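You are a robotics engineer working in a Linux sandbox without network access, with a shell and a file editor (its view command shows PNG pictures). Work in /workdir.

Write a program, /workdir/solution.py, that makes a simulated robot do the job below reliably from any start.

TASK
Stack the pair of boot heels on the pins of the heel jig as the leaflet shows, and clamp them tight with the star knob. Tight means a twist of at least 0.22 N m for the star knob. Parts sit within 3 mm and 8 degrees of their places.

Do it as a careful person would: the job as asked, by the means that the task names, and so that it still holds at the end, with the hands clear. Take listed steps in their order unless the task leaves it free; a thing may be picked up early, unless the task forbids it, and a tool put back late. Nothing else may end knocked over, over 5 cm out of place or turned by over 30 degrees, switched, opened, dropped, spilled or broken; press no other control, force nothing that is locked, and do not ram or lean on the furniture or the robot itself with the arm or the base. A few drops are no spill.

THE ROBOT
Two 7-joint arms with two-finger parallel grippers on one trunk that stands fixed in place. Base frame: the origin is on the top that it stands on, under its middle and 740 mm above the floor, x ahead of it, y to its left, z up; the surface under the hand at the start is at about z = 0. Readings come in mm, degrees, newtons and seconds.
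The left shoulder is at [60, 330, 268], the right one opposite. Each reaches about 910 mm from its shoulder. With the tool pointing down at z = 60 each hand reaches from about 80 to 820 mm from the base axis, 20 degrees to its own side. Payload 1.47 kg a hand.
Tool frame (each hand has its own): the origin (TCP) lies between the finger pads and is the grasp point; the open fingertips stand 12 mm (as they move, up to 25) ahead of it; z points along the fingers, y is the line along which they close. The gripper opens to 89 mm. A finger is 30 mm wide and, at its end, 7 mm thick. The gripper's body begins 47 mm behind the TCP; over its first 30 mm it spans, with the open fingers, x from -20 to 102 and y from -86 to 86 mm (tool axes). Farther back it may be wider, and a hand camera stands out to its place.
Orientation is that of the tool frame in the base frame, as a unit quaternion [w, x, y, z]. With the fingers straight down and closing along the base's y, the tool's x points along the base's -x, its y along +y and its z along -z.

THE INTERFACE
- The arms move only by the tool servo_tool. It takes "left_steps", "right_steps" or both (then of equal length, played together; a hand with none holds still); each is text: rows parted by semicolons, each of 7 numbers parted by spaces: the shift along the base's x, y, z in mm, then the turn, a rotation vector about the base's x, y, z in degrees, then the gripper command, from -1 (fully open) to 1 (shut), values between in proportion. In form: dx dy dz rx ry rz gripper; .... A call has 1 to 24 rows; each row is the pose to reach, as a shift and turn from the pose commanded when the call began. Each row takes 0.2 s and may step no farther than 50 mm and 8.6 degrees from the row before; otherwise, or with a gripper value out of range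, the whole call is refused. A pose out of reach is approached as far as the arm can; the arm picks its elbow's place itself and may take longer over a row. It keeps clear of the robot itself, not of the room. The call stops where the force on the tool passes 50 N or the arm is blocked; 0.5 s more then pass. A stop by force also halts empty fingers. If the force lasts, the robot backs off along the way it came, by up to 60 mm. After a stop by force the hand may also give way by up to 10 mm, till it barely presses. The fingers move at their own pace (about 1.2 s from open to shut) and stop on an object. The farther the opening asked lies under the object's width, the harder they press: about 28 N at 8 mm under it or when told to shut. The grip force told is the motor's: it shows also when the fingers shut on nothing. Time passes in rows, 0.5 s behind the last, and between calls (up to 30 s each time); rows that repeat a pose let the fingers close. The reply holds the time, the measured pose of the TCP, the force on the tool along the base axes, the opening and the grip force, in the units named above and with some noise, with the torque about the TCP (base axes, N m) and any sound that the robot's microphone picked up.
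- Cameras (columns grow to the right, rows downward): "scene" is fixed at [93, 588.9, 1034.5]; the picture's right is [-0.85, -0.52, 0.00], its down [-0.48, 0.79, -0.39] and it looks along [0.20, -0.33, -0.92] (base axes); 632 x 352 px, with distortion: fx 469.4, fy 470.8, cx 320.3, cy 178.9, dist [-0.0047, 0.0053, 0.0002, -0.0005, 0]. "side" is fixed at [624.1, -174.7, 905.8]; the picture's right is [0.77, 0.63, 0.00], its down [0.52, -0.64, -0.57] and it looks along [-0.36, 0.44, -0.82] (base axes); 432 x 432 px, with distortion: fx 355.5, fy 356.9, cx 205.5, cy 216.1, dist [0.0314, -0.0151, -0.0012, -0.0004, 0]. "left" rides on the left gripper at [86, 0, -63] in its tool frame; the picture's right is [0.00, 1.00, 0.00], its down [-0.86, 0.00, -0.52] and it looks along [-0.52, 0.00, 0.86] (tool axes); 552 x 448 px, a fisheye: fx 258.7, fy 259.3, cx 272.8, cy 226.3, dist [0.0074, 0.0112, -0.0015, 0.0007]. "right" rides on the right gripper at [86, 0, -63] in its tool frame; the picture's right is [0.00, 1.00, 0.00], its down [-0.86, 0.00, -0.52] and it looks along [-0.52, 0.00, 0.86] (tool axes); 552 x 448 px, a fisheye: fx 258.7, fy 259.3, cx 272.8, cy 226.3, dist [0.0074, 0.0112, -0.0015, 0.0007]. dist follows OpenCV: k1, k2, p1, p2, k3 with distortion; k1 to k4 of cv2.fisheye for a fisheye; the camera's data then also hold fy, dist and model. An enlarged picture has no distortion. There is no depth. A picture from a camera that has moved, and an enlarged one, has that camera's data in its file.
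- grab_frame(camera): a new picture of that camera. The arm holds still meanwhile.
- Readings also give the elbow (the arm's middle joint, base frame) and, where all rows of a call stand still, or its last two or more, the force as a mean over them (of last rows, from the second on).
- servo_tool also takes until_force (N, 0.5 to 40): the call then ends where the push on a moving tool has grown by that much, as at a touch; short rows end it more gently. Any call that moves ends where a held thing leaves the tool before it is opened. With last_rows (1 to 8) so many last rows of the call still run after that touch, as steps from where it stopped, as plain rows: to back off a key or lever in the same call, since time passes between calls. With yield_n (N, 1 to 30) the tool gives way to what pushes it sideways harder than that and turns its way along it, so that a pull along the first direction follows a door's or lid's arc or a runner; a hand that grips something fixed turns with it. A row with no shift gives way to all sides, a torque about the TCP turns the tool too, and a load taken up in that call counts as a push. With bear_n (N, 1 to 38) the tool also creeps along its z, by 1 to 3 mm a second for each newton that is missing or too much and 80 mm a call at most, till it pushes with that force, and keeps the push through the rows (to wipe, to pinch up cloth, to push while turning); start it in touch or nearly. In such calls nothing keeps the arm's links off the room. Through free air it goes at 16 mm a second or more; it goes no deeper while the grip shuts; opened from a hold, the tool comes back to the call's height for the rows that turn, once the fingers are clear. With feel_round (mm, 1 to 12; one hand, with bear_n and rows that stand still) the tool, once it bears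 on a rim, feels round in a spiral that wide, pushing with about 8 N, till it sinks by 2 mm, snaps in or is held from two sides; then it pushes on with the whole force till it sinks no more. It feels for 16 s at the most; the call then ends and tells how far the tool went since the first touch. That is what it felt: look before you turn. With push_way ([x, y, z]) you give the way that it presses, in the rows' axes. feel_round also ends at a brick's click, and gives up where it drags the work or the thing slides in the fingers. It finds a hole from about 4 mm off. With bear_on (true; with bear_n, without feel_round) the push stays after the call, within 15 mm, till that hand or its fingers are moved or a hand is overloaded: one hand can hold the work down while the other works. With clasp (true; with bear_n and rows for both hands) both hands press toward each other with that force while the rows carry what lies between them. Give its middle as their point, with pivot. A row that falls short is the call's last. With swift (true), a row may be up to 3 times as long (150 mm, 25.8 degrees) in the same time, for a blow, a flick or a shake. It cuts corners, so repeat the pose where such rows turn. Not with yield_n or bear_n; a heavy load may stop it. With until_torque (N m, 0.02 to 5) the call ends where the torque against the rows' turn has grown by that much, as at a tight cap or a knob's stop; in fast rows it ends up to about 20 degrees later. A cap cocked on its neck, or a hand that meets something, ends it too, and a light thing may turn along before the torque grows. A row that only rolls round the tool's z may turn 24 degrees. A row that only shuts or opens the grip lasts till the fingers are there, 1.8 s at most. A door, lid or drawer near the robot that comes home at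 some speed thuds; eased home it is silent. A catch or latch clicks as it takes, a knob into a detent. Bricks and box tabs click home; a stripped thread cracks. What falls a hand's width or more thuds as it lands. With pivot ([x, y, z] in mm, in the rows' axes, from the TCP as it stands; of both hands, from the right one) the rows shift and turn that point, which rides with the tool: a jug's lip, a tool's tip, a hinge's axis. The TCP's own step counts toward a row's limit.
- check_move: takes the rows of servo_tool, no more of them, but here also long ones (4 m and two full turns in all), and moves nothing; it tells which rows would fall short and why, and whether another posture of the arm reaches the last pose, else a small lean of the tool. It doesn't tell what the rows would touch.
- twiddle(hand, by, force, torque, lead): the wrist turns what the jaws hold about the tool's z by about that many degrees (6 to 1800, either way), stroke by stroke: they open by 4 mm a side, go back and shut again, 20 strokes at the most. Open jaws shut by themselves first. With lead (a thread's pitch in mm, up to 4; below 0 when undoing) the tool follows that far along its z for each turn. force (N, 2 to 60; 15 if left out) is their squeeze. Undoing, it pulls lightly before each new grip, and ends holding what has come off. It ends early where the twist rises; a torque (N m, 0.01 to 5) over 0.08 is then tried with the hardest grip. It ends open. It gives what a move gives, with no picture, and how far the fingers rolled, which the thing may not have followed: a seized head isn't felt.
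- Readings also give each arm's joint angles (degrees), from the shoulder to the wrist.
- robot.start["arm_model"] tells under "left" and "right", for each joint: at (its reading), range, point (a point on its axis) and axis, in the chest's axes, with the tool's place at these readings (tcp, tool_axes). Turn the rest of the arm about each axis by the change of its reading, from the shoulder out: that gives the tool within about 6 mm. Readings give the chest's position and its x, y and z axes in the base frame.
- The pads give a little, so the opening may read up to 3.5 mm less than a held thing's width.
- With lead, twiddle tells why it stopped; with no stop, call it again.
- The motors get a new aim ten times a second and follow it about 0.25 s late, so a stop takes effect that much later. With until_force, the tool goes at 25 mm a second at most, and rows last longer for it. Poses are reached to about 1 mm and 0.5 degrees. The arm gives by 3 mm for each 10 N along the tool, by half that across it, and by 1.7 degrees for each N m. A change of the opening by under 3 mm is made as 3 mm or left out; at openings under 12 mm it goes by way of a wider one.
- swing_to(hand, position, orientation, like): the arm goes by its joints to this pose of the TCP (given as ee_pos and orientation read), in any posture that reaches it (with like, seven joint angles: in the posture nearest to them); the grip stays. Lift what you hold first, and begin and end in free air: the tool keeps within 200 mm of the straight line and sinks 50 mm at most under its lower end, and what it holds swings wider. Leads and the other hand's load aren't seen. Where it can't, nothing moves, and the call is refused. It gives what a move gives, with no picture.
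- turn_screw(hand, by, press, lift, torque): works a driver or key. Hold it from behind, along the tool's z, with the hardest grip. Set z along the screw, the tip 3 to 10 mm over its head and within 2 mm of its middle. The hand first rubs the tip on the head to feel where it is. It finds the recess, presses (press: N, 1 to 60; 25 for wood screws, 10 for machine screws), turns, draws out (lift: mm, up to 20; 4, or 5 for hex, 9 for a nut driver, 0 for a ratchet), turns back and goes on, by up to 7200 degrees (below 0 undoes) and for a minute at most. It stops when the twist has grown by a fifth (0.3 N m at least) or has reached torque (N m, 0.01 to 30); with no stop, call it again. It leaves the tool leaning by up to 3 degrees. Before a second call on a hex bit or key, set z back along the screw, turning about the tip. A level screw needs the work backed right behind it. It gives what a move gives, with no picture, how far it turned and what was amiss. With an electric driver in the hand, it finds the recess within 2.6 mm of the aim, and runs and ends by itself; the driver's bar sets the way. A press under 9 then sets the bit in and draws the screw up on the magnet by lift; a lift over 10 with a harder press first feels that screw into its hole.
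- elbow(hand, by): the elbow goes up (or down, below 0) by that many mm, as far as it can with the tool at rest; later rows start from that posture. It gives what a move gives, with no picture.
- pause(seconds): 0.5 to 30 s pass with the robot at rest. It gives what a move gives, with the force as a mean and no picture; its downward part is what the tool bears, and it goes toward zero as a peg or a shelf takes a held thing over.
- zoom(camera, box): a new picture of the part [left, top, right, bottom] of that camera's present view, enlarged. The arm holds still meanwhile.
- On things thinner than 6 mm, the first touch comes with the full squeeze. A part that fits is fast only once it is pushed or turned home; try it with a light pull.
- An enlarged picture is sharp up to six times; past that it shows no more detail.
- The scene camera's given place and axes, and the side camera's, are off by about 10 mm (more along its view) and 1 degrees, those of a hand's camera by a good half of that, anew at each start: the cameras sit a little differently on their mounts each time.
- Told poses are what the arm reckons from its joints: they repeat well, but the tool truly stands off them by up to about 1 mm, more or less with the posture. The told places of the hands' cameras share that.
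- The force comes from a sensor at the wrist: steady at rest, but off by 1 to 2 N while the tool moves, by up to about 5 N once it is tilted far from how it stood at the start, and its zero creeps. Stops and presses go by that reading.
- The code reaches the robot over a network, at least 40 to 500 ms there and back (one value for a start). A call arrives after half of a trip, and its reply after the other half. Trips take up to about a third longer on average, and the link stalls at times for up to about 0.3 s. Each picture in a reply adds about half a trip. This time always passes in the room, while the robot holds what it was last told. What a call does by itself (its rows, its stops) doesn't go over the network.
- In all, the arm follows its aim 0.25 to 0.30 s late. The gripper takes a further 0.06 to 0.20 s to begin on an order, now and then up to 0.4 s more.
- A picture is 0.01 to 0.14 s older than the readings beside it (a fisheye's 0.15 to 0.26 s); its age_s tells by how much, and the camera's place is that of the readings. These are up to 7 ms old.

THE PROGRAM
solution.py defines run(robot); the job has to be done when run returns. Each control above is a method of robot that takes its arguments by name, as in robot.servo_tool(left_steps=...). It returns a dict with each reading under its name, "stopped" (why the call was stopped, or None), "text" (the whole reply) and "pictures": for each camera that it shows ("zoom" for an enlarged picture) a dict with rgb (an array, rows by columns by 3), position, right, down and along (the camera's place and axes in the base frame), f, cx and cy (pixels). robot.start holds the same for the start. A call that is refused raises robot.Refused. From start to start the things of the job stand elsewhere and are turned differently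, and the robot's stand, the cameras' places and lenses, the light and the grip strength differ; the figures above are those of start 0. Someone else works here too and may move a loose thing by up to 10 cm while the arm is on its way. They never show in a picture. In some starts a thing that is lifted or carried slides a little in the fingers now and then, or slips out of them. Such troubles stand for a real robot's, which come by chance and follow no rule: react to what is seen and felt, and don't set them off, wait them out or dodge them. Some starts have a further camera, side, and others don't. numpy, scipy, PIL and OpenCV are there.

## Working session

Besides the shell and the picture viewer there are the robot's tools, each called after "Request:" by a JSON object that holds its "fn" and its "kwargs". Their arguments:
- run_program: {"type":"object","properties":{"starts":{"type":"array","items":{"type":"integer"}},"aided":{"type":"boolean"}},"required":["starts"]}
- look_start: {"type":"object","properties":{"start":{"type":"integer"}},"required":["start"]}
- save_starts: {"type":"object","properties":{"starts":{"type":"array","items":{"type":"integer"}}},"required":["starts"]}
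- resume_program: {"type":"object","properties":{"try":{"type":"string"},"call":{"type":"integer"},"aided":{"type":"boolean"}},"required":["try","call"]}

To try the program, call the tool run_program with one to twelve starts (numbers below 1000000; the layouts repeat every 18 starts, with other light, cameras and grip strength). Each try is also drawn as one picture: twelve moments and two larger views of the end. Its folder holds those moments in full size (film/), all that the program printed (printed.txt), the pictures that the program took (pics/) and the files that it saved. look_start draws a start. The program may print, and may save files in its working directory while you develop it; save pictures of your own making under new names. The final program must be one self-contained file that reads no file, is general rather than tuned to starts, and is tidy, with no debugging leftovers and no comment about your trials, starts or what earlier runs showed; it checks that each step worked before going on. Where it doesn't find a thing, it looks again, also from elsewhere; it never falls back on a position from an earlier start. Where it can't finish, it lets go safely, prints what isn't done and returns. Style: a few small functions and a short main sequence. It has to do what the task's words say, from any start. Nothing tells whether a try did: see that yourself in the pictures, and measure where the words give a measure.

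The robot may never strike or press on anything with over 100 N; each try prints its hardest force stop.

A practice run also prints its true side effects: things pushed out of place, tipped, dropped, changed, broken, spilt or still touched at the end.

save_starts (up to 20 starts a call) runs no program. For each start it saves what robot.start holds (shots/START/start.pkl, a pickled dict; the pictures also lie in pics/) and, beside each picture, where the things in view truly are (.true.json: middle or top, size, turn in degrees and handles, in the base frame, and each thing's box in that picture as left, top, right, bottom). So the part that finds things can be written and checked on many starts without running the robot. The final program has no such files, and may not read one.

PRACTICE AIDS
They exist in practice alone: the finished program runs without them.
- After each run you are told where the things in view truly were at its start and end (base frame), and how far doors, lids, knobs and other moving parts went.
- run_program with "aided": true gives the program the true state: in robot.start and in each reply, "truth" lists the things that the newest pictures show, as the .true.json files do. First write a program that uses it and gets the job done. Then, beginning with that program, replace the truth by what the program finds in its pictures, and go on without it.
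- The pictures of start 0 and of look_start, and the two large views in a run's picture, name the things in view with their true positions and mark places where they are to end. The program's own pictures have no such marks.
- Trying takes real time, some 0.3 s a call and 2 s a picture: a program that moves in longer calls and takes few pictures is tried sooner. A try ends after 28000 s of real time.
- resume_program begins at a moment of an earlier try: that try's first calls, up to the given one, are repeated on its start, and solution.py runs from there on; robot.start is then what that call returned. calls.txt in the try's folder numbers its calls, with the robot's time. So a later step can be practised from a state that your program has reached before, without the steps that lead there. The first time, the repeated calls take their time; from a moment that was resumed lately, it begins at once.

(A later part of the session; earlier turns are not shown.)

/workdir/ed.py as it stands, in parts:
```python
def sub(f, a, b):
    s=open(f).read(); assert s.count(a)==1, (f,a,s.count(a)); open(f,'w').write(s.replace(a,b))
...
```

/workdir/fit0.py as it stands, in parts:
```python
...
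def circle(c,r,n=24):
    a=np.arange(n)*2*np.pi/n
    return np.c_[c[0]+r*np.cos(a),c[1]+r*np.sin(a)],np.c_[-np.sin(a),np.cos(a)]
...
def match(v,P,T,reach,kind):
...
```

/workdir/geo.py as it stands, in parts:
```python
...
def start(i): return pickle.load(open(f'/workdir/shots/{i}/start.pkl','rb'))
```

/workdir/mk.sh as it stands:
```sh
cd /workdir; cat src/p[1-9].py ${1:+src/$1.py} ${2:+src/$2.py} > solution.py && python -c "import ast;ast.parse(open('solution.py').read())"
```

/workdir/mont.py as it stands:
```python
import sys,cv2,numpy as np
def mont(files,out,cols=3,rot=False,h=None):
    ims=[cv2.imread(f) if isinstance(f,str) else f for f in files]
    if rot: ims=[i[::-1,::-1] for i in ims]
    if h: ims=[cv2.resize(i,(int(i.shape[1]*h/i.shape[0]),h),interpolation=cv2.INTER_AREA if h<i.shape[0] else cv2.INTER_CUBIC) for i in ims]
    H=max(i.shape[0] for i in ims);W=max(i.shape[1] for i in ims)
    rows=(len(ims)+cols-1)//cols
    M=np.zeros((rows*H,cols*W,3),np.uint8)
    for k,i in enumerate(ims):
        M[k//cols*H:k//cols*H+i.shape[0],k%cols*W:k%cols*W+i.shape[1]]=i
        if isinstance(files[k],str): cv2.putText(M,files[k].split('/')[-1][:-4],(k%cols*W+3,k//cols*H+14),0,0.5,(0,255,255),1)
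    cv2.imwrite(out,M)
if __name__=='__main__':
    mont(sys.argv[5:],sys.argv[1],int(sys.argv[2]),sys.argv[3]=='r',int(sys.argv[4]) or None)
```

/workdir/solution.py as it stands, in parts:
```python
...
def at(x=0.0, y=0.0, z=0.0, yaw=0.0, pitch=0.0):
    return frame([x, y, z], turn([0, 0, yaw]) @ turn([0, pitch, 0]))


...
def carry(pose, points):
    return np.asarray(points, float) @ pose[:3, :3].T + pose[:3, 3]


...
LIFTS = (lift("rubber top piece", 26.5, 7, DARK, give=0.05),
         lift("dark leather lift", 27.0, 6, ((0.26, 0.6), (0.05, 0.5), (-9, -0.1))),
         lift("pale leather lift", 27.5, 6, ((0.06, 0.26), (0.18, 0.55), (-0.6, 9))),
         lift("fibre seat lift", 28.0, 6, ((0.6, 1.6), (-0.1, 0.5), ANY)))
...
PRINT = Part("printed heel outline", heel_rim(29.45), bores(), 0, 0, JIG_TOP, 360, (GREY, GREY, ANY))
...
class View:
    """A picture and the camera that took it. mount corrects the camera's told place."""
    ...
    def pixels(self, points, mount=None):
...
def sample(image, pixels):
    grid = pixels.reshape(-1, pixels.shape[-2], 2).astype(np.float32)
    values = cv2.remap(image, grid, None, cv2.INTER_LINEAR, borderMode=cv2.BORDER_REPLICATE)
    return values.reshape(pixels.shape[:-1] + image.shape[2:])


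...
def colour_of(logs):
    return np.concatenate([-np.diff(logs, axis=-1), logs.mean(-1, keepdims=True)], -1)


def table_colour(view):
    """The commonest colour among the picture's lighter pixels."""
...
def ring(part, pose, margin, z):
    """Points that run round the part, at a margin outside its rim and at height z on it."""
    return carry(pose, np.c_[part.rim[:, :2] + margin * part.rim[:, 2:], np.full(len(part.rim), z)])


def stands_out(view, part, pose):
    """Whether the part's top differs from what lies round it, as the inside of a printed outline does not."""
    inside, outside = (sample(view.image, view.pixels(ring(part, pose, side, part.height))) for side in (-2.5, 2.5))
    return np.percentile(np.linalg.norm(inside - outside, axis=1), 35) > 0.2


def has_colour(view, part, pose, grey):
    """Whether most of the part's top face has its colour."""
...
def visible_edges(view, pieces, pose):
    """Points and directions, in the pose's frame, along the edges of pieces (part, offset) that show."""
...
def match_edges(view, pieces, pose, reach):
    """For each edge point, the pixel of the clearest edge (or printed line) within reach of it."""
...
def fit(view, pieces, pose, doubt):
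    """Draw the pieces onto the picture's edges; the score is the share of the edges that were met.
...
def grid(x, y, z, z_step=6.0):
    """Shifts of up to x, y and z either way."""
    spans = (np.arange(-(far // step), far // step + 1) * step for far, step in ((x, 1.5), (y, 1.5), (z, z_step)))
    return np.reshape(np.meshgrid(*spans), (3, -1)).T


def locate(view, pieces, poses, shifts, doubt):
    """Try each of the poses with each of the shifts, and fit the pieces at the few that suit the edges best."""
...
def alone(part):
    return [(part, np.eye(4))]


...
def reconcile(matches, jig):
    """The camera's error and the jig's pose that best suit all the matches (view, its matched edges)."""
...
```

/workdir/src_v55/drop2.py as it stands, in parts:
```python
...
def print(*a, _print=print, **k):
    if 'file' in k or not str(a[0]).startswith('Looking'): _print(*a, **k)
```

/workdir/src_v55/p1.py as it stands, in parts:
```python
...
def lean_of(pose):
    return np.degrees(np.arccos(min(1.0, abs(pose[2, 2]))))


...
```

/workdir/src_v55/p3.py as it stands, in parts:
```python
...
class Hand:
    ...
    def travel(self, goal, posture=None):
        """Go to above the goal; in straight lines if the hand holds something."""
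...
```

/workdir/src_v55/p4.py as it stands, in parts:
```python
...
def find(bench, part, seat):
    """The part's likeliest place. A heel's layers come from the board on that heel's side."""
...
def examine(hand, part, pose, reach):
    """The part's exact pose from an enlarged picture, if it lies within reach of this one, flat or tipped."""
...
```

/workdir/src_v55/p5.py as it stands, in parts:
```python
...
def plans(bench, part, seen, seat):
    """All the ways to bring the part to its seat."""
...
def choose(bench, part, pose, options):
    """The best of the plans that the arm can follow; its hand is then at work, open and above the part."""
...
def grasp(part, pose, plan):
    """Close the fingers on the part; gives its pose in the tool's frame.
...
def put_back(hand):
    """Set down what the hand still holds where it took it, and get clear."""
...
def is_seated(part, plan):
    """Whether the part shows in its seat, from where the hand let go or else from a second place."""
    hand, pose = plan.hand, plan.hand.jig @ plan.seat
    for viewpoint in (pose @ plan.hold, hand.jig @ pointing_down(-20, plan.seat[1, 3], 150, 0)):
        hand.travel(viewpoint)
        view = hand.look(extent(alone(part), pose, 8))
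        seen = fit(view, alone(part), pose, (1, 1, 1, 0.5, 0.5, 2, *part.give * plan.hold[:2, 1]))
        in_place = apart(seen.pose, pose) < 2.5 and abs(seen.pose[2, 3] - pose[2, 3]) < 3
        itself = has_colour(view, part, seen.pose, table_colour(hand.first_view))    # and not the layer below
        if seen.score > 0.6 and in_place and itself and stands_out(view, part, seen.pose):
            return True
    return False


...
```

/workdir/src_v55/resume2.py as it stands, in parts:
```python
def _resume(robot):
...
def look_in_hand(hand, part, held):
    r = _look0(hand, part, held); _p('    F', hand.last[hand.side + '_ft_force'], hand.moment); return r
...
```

```bash
cd /workdir; for s in 111 112 117; do echo "== $s"; python - <<EOF
import re
L=[l.split() for l in open('runs/055_start$s/calls.txt') if re.match(r'\d+ ',l)]
short={'servo_tool':'s','pause':'p','zoom':'Z','grab_frame':'G','swing_to':'w','check_move':'c','twiddle':'T'}
t=''.join(short.get(l[3],'?') for l in L)
print(t)
for m in re.finditer(r'(s*wG|wsG){5,}',t): print('survey from call', L[m.start()][0], L[m.start()][1])
EOF
done
```

```text
== 111
wwGwGwGwGwGwGwGwpZwpZwpZwpZwpZscwpZsspZsssssspZspZssssssspZwwpZwpZwpZwpZwpZscwpZsspZssssspZspZsssssssspZwscwpZsspZssssssssspZspZsssssssspZscwpZsspZsssssssspZspZssssssspZscwpZsspZssssssspZspZsssssssspZscwpZsspZsssssspZspZssssssspZscwpZsspZssssssspZspZssssssspZscwpZsspZssssspZspZssssssspZcwpZsspZsssssssssspZsspZssssssspZscwspZsspZsssssssspsswpZwpZwsGwGwGwGwGwGwGscccwsccwspZsspZssssssssspZspZssssssspZscwpZsspZssssssspZspZsssssssspZpZssTTTssssssssspZpw
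survey from call 2 10.1
survey from call 348 476.3
== 112
wwGwGwGwGwGwGwGwpZwpZwpZwpZwpZscwpZsspZssssspZspZssssssspZscwpZsspZssssssssspZspZsssssssspZscwpZsspZsssssspZspZssssssspZscwpZsspZsssssssspZspZssssssspZscwpZspZssssspZspZssssssspZscwpZsspZssssssssspswpZwpZwsGwGwGwGwGwGwGscwpZsspZssssspZspZsssssssspZscwspZspZssssssspZspZssssssspZscwpZsspZssssssssspZspZssssssspZcwspZsspZsssssssspZsspZssssssspZscwpZsspZsssssspZspZssssssspZscwpZsspZpswssGswsGswsGswsGswsGswGwsGscswpZsspZssssssssspZspZssssssspZpZssTTTsssssssspZpw
survey from call 2 10.7
survey from call 205 356.1
== 117
wwGwGwGwGwGwGwGwpZwpZwpZwpZwpZscwpZspZssssspZspZssssssspZwwpZwpZwpZwpZwpZscwspZsspZsssssssssspZspZssssssspZwscwpZsspZssssspZspZssssssspZscwpZsspZsssssssspZspZssssssspZscwpZsspZssssssssspZspZssssssspZwscwpZsspZssssspZspZssssssspZwscwpZsspZssssspZspZssssssspZscwspZspZsssssspZspZssssssspZscwpZspZssssssssspZsspZsssssssspZscwpZsspZssssssspswpZwpZwsGwGwGwGwGwGwGscwpZsspZsssssspZspZsssssssspZscwspZspZssssssspZspZssssssspZpZsssTTTssssssssspZpw
survey from call 2 10.2
survey from call 344 508.0
```

```bash
cd /workdir && python - <<'EOF'
import re
L=[l.split() for l in open('runs/055_start119/calls.txt') if re.match(r'\d+ ',l)]
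short={'servo_tool':'s','pause':'p','zoom':'Z','grab_frame':'G','swing_to':'w','check_move':'c','twiddle':'T'}
t=''.join(short.get(l[3],'?') for l in L); print(t)
print([L[m.start()][0] for m in re.finditer('c+',t)])
EOF
cat src/resume2.py > src/griptest.py; cat >> src/griptest.py <<'EOF'
def _run(robot):
    bench, steps = _resume(robot)
    part, seat = steps[0]
    seen = find(bench, part, seat)
    for tilt in (21, 26, 17, 12, 21):
        plan = choose(bench, part, seen.pose, [p for p in plans(bench, part, seen, seat) if round(lean_of(p.hold)) == tilt and p.hand.side == 'right'])
        hand = plan.hand
        seen = seen._replace(pose=examine(hand, part, seen.pose, 12))
        held = grasp(part, seen.pose, plan)
        over = hand.jig @ plan.seat @ np.linalg.inv(held)
        for k in range(3):
            hand.travel(over)
            held = look_in_hand(hand, part, held)
            hand.travel(hand.source)
        put_back(hand)
EOF
sh mk.sh dbg griptest
```

```text
wwGwGwGwGwGwGwGwpZwpZwpZwpZwpZscwpZsspZssssspZspZssssssspZwwpZwpZwpZwpZwpZscwspZsspZssssssssspZspZssssssspZwpZwwsGwGwGwGwGwGwGscwpZsspZsssssssspZspZssssssspZscwpZspZssssssssspZspZssssssspZwscwpZsspZssssspZspZssssssspZwscwpZsspZssssspZspZssssssspZwscwpZsspZsssssssspZspZssssssspZwscwpZsspZsssssssspZspZssssssspZwscwspZsspZsssssssssspZspZssssssspZwscwspZspZsssssssssspZsspZssssssspZscwpZsspZssssssspZspZssssssspZscwspZsspZsssssssssspZspZssssssssspZpZssTTTsssssssssssssspZpw
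['32', '76', '128', '159', '191', '220', '249', '281', '313', '348', '382', '412']
```

```bash
cd /workdir && ls runs/055_start119/pics | grep png | sort -n | awk -F_ '$1>=80 && $1<=200' | tr '\n' ' '; python mont.py /tmp/m.png 6 18 260 $(ls runs/055_start119/pics | grep zoom.png | sort -n | awk -F_ '$1>=80 && $1<=190 {print "runs/055_start119/pics/"$0}')
```

```text
080_zoom.png 084_zoom.png 087_zoom.png 091_zoom.png 098_zoom.png 103_zoom.png 115_zoom.png 119_zoom.png 129_zoom.png 132_zoom.png 137_right.png 139_right.png 142_right.png 144_right.png 146_right.png 148_right.png 151_right.png 156_zoom.png 161_zoom.png 172_zoom.png 175_zoom.png 185_zoom.png 191_zoom.png 194_zoom.png 
```

View /tmp/m.png

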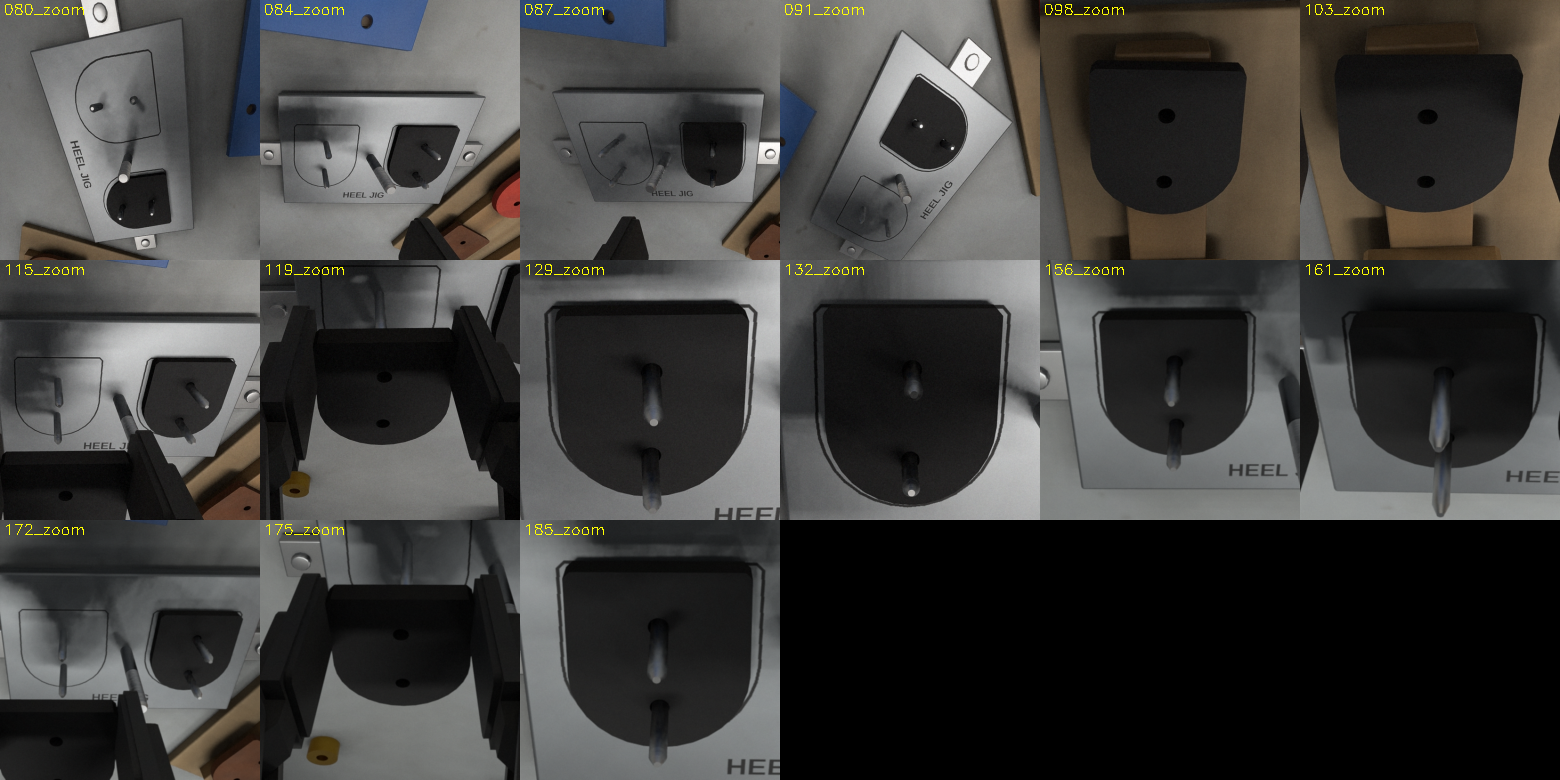

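Request:
{"fn": "resume_program", "kwargs": {"try": "055_start119", "call": 380}}

```text
start 119: the program ran to its end; ended at 921 s after 193 calls; force stops 0; side effects: none; picture: runs/056_start119/film.png
truly, at the start (base frame, mm): rubber top piece middle [460.0, 394.0, 25.0], turned -99.0 degrees; rubber top piece middle [163.0, -102.0, 25.0], turned -116.0 degrees; dark leather lift middle [359.0, 311.0, 24.0], turned -93.0 degrees; dark leather lift middle [208.0, -22.0, 24.0], turned -119.0 degrees; pale leather lift middle [368.0, 403.0, 24.0], turned -96.0 degrees; pale leather lift middle [243.0, -147.0, 24.0], turned -119.0 degrees; fibre seat lift middle [450.0, 302.0, 24.0], turned -96.0 degrees; fibre seat lift middle [288.0, -67.0, 24.0], turned -122.0 degrees; press plate middle [437.0, 154.0, 18.0], turned -96.0 degrees; brass spacer middle [126.0, 201.0, 5.0], turned -66.0 degrees; star knob middle [466.0, -26.0, 14.0], turned -96.0 degrees; heel leaflet middle [632.0, 90.0, 133.0], turned -90.0 degrees; lift board middle [225.0, -84.0, 11.0], turned -119.0 degrees; lift board middle [409.0, 353.0, 11.0], turned -96.0 degrees; die spring middle [421.0, -302.0, 31.0], turned 90.0 degrees
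truly, at the end (base frame, mm): rubber top piece middle [319.0, 133.0, 15.0], turned -90.0 degrees; rubber top piece middle [319.0, 47.0, 15.0], turned -90.0 degrees; dark leather lift middle [319.0, 133.0, 22.0], turned -90.0 degrees; dark leather lift middle [319.0, 47.0, 22.0], turned -90.0 degrees; pale leather lift middle [319.0, 133.0, 28.0], turned -90.0 degrees; pale leather lift middle [319.0, 47.0, 28.0], turned -90.0 degrees; fibre seat lift middle [318.0, 133.0, 34.0], turned -90.0 degrees; fibre seat lift middle [318.0, 47.0, 34.0], turned -90.0 degrees; press plate middle [319.0, 90.0, 41.0], turned -90.0 degrees; brass spacer middle [127.0, 201.0, 5.0], turned -66.0 degrees; star knob middle [466.0, -26.0, 14.0], turned -96.0 degrees; lift board middle [225.0, -84.0, 11.0], turned -119.0 degrees; wooden block middle [437.0, 154.0, 7.0], turned -96.0 degrees; lift board middle [409.0, 353.0, 11.0], turned -96.0 degrees
```

```bash
cd /workdir && cut -c1-150 runs/056_start119/dbg.txt | grep -E "plan|inhand|grasp|!!|left the|Error"
```

```text
 35   600   plan right cost 81 w 24 head -75 tilt 21 seat 60
 47   618   grasp w 23.8
 51   626   inhand 0.86 [ 0.27 -2.96  0.6  -0.07 -0.1  -0.01] w 23.8
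 55   636   inhand 0.84 [ 0.11  0.1   0.01 -0.24  0.08 -0.08] w 23.8
 59   647   inhand 0.93 [-0.01 -0.12 -0.39 -0.01 -0.01 -0.02] w 23.8
 67   670   plan right cost 81 w 24 head -19 tilt 26 seat 60
 78   686   grasp w 23.1
 82   692   inhand 1.00 [ 1.74  0.23  0.41 -0.37 -0.17 -0.08] w 23.1
 86   700   inhand 1.00 [-0.37  0.36 -0.12 -0.04 -0.04 -0.13] w 23.1
 90   708   inhand 0.99 [ 0.35  0.12 -0.22  0.16 -0.01 -0.12] w 23.1
 98   728   plan right cost 83 w 24 head -53 tilt 17 seat 60
111   747   grasp w 24.1
115   754   inhand 0.99 [ 1.4  -1.83  0.03 -0.21 -0.08  0.03] w 24.1
119   765   inhand 1.00 [ 0.29  0.06  0.19 -0.06  0.03 -0.02] w 24.1
123   775   inhand 0.99 [-0.22 -0.05  0.    0.04  0.01 -0.03] w 24.1
131   796   plan right cost 86 w 24 head -58 tilt 12 seat 60
143   813   grasp w 23.8
147   820   inhand 0.99 [ 1.56 -1.8   0.33 -0.35 -0.01 -0.04] w 23.8
151   830   inhand 0.97 [-0.15  0.25 -0.05  0.03  0.02  0.02] w 23.8
155   840   inhand 0.97 [ 0.01 -0.18  0.16 -0.07 -0.02  0.03] w 23.8
163   861   plan right cost 76 w 24 head -59 tilt 21 seat 60
176   879   grasp w 23.1
180   886   inhand 0.85 [ 1.72 -2.09  0.62 -0.14 -0.02 -0.05] w 23.1
184   896   inhand 0.88 [ 0.05 -0.36  0.01 -0.07  0.07 -0.03] w 23.1
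188   905   inhand 0.88 [ 0.24 -0.21 -0.12 -0.06 -0.02 -0.06] w 23.1
```

```bash
cd /workdir && sh mk.sh && ls runs/055_start119/pics | head -4; cat > /tmp/seat.py <<'EOF'
import sys, json, cv2, numpy as np
sys.path.insert(0,'/workdir')
import solution as S
np.set_printoptions(precision=2, suppress=True)
def load(p):
    j=json.load(open(p+'.json')); j['rgb']=cv2.imread(p+'.png')[:,:,::-1]
    return j
d='runs/055_start119/pics/'
print(json.load(open(d+'129_zoom.json')))
first=S.View(load(d+'000_left')); grey=S.table_colour(first); print('left first', grey, 'right first', S.table_colour(S.View(load(d+'000_right'))))
part=S.LIFTS[0]
for n in ('129_zoom','132_zoom'):
    v=S.View(load(d+n)); pose=S.at(318.5,133,12,0)
    seen=S.locate(v,S.alone(part),[pose],S.grid(12,12,6),(3,3,4,3,3,3,.05,.05))
    inside = np.hstack([S.ring(part, seen.pose, m, part.height) for m in (-3, -5.5)]).reshape(-1, 3)
    col=S.colour_of(S.sample(v.image, v.pixels(inside)))
    print(n, seen.score, seen.pose[:3,3], S.has_colour(v,part,seen.pose,grey), S.stands_out(v,part,seen.pose))
    print(np.array([np.median(s,0) for s in np.array_split(col-grey,6)]).T)
EOF
python /tmp/seat.py
```

```text
000_left.json
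000_left.png
000_right.json
000_right.png
{'position': [428.2, 132.5, 181.0], 'right': [-0.0041, -0.9999, 0.0106], 'down': [-0.8579, 0.009, 0.5136], 'along': [-0.5137, -0.0069, -0.8579], 'f': 1435.1, 'cx': 242.6, 'cy': 303.7, 'age_s': 0.188}
left first [0.   0.01 4.71] right first [-0.02  0.02  4.93]
129_zoom 0.7156862745098039 [329.77 127.13  15.82] True True
[[ 0.03  0.02  0.02  0.02  0.02  0.03]
 [-0.01 -0.    0.   -0.01 -0.   -0.01]
 [-0.99 -0.92 -0.9  -0.96 -1.1  -1.14]]
132_zoom 0.56 [328.23 126.38  14.36] True True
[[ 0.01  0.02  0.03  0.02  0.03  0.02]
 [-0.    0.   -0.    0.   -0.01 -0.01]
 [-1.19 -1.01 -1.2  -1.3  -1.47 -1.58]]
```

```bash
cd /workdir && ls runs/055_start119/pics | grep png | sort -n | awk -F_ '$1>=60 && $1<=95' | tr '\n' ' '; cat > /tmp/seat2.py <<'EOF'
import sys, json, cv2, glob, numpy as np
sys.path.insert(0,'/workdir')
import solution as S
from solution import *
np.set_printoptions(precision=2, suppress=True)
def load(p):
    j=json.load(open(p+'.json')); j['rgb']=cv2.imread(p+'.png')[:,:,::-1]
    return j
d='runs/055_start119/pics/'
part=LIFTS[0]; pieces=[(part, at(0,-43,12)),(PRINT, at(0,43,12))]
names=[n[len(d):-4] for n in sorted(glob.glob(d+'*zoom.png')) if 73<=int(n[len(d):].split('_')[0])<=91]
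mount=np.zeros(6); jig=at(319.8,90.7,0); matches=[]
for n in names:
    view=View(load(d+n), mount)
    seen = locate(view, pieces, [jig @ at(yaw=yaw) for yaw in (0, -3, 3)], grid(24, 24, 8, 8), (5, 5, 5, 1, 1, 2))
    matches.append((view, match_edges(view, pieces, seen.pose, 0.6)))
    mount[:], jig = reconcile(matches, jig); print(n, seen.score, mount, jig[:2,3])
ims=[]
for n in ('129_zoom','132_zoom'):
    v=View(load(d+n), mount); pose=jig@at(0,43,12)
    seen=fit(v,alone(part),pose,(1,1,1,.5,.5,2,0,.05))
    print(n, seen.score, seen.pose[:3,3]-pose[:3,3], stands_out(v,part,seen.pose))
    im=np.ascontiguousarray((255*(v.lens['rgb'][:,:,::-1]/255.)**.6).astype(np.uint8)); pts=visible_edges(v,alone(part),seen.pose)[0]
    for q in v.pixels(carry(seen.pose,pts)): cv2.circle(im,(int(q[0]*4),int(q[1]*4)),4,(0,255,0),-1,cv2.LINE_AA,2)
    ims.append(im)
cv2.imwrite('/tmp/m.png', np.hstack(ims))
EOF
python /tmp/seat2.py
```

```text
060_zoom.png 071_zoom.png 076_zoom.png 080_zoom.png 084_zoom.png 087_zoom.png 091_zoom.png 076_zoom 0.8141025641025641 [-0.    0.8  -1.33  0.79 -0.35 -0.21] [332.28  85.79]
080_zoom 0.8533724340175953 [-7.08  4.78  3.14 -0.5   0.09  0.19] [318.94  89.59]
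084_zoom 0.8498659517426274 [-6.56  4.09  2.88 -0.61 -0.01  0.07] [319.02  89.91]
087_zoom 0.8134110787172012 [-6.59  4.17  2.87 -0.6   0.    0.05] [319.01  89.88]
091_zoom 0.8814102564102564 [-6.5   4.22  2.93 -0.59  0.01  0.04] [319.04  89.76]
129_zoom 0.594059405940594 [ 0.89  0.72 -0.39] True
132_zoom 0.8106508875739645 [1.92 0.08 3.87] True
```

View /tmp/m.png

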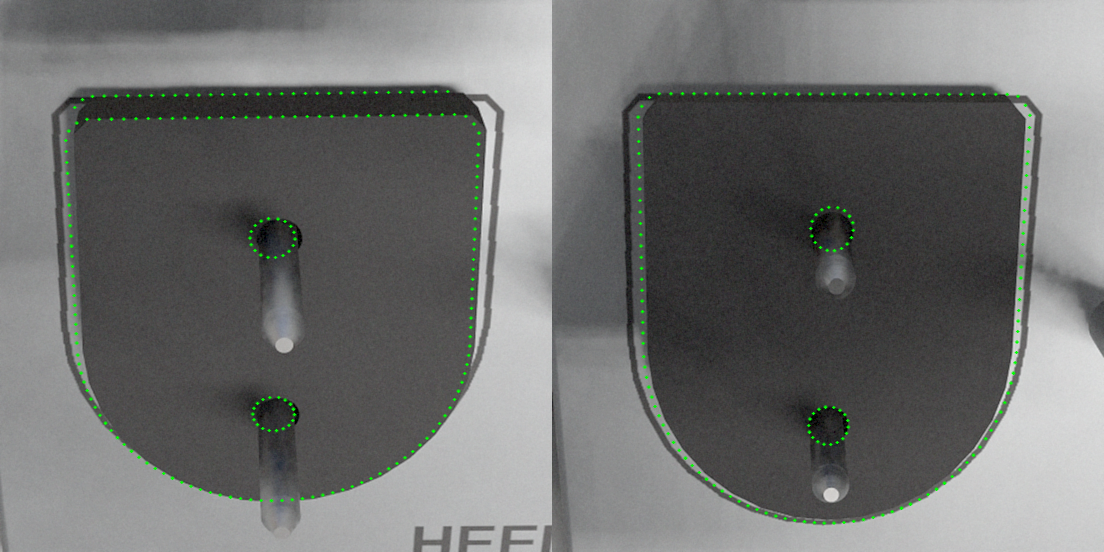

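```bash
cd /workdir && python - <<'EOF'
import re, glob, pickle, numpy as np
short={'servo_tool':'s','pause':'p','zoom':'Z','grab_frame':'G','swing_to':'w','check_move':'c','twiddle':'T'}
for d in sorted(glob.glob('runs/03[12489]_*')+glob.glob('runs/044_*')+glob.glob('runs/055_*')):
    L=[l.split() for l in open(d+'/calls.txt') if re.match(r'\d+ ',l)]
    t=''.join(short.get(l[3],'?') for l in L)
    m=[(len(re.findall('c+',t[:x.start()])), t[x.end():x.end()+5]) for x in re.finditer(r'Zs{5,}pZs?ws?pZ',t)]
    if m: print(d, m)
sc={}
for f in glob.glob('runs/0[2-5]*/dbg.txt'):
    for l in open(f):
        m=re.search(r'seated (True|False) ([\d.]+)', l)
        if m: sc.setdefault(m[1],[]).append(float(m[2]))
for k,v in sc.items(): print(k, len(v), np.histogram(v, np.arange(0,1.05,0.1))[0])
EOF
grep -h "seated False" runs/0[3-5]*/dbg.txt | cut -c1-100 | awk '$5>0.45' | head -30
```

```text
runs/031_start59 [(8, 'wGwGw'), (9, 'wGwGw'), (10, 'wGwGw'), (11, 'wGwGw'), (12, 'wGwGw'), (13, 'wGwGw'), (14, 'wGwGw'), (15, 'psw')]
runs/031_start61 [(2, 'wwGwG')]
runs/055_start119 [(2, 'wwsGw')]
True 699 [  0   0   0   0   0   0  23 185 219 272]
False 276 [ 0 18 90 32 28 19 35 38 16  0]
253   335   seated False 0.80 [ 0.28  0.2  -8.24 -0.01  2.99 -0.22]
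505   698   seated False 0.46 [-0.15  0.34  0.81  0.28  0.06  0.01]
 54    82   seated False 0.77 [ 1.16 -0.21  1.75  0.28  0.72  0.07]
148   212   seated False 0.78 [ 0.84 -0.27  0.22 -1.12 -0.3   0.14]
231   333   seated False 0.76 [-0.72 -0.08 -9.27 -0.16  1.67 -0.31]
303   431   seated False 0.69 [-0.26  0.71 -8.73  0.63  2.01  0.13]
 55    92   seated False 0.78 [ 0.43  0.28 -0.18 -1.28  0.12  0.34]
 96   160   seated False 0.76 [ 0.43  0.25 -0.14 -1.38 -0.01  0.33]
194   314   seated False 0.78 [ 1.17  0.14  0.24 -1.36 -0.09  0.3 ]
278   449   seated False 0.77 [ 2.01 -0.55 -2.79  1.97 -0.13 -0.5 ]
316   504   seated False 0.75 [ 1.9  -0.5  -3.02  1.84 -0.26 -0.44]
420   675   seated False 0.65 [-0.63 -0.21 -8.76 -0.01  0.72  0.64]
488   797   seated False 0.65 [-0.08  0.18 -7.43  0.39 -0.18  0.37]
567   923   seated False 0.61 [ 0.71  0.16 -5.94 -0.45  0.31 -0.22]
648  1051   seated False 0.62 [ 1.33  0.03 -4.07  0.47 -2.59  0.18]
727  1182   seated False 0.79 [-0.06 -0.18 -7.69 -0.13  2.49 -0.11]
800  1289   seated False 0.73 [-0.77  0.25 -8.54  0.17  0.98  0.39]
 53    88   seated False 0.80 [ 0.92 -0.35  0.4  -1.68 -0.25  0.44]
125   194   seated False 0.75 [ 0.75 -0.28 -0.12 -1.35 -0.09  0.44]
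205   306   seated False 0.79 [-0.49 -0.27 -8.89 -0.51  2.06  0.42]
275   406   seated False 0.72 [-0.61 -0.4  -8.47 -0.94  1.99  0.72]
346   510   seated False 0.73 [ 1.15 -0.04 -4.59  0.22 -2.62  0.14]
431   630   seated False 0.57 [ 2.28 -0.09 -3.11  0.18 -1.29  0.44]
501   732   seated False 0.83 [-0.06 -0.01 -8.36 -0.42  3.36  0.28]
570   831   seated False 0.82 [-0.01 -0.25 -7.95 -0.37  3.28  0.02]
 53    86   seated False 0.82 [1.13 0.31 1.26 0.02 0.57 0.02]
122   182   seated False 0.73 [ 1.13 -0.03  1.53  0.29  0.35 -0.04]
173   251   seated False 0.76 [ 1.04 -0.16  1.39  0.27  0.37 -0.05]
247   360   seated False 0.70 [-0.38  0.22 -9.36  0.08  1.88 -0.12]
318   457   seated False 0.70 [-1.18 -0.42 -9.54 -0.18  1.07  0.1 ]
```

```bash
cd /workdir && python - <<'EOF'
from ed import *
sub('src/p5.py', "if seen.score > 0.6 and in_place", "if seen.score > 0.5 and in_place")
EOF
sh mk.sh && awk 'length>120' solution.py; diff final_v55.py solution.py; cp solution.py final_v57.py; cp -r src src_v57
```

```text
1011c1011
<         if seen.score > 0.6 and in_place and itself and stands_out(view, part, seen.pose):
---
>         if seen.score > 0.5 and in_place and itself and stands_out(view, part, seen.pose):
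```

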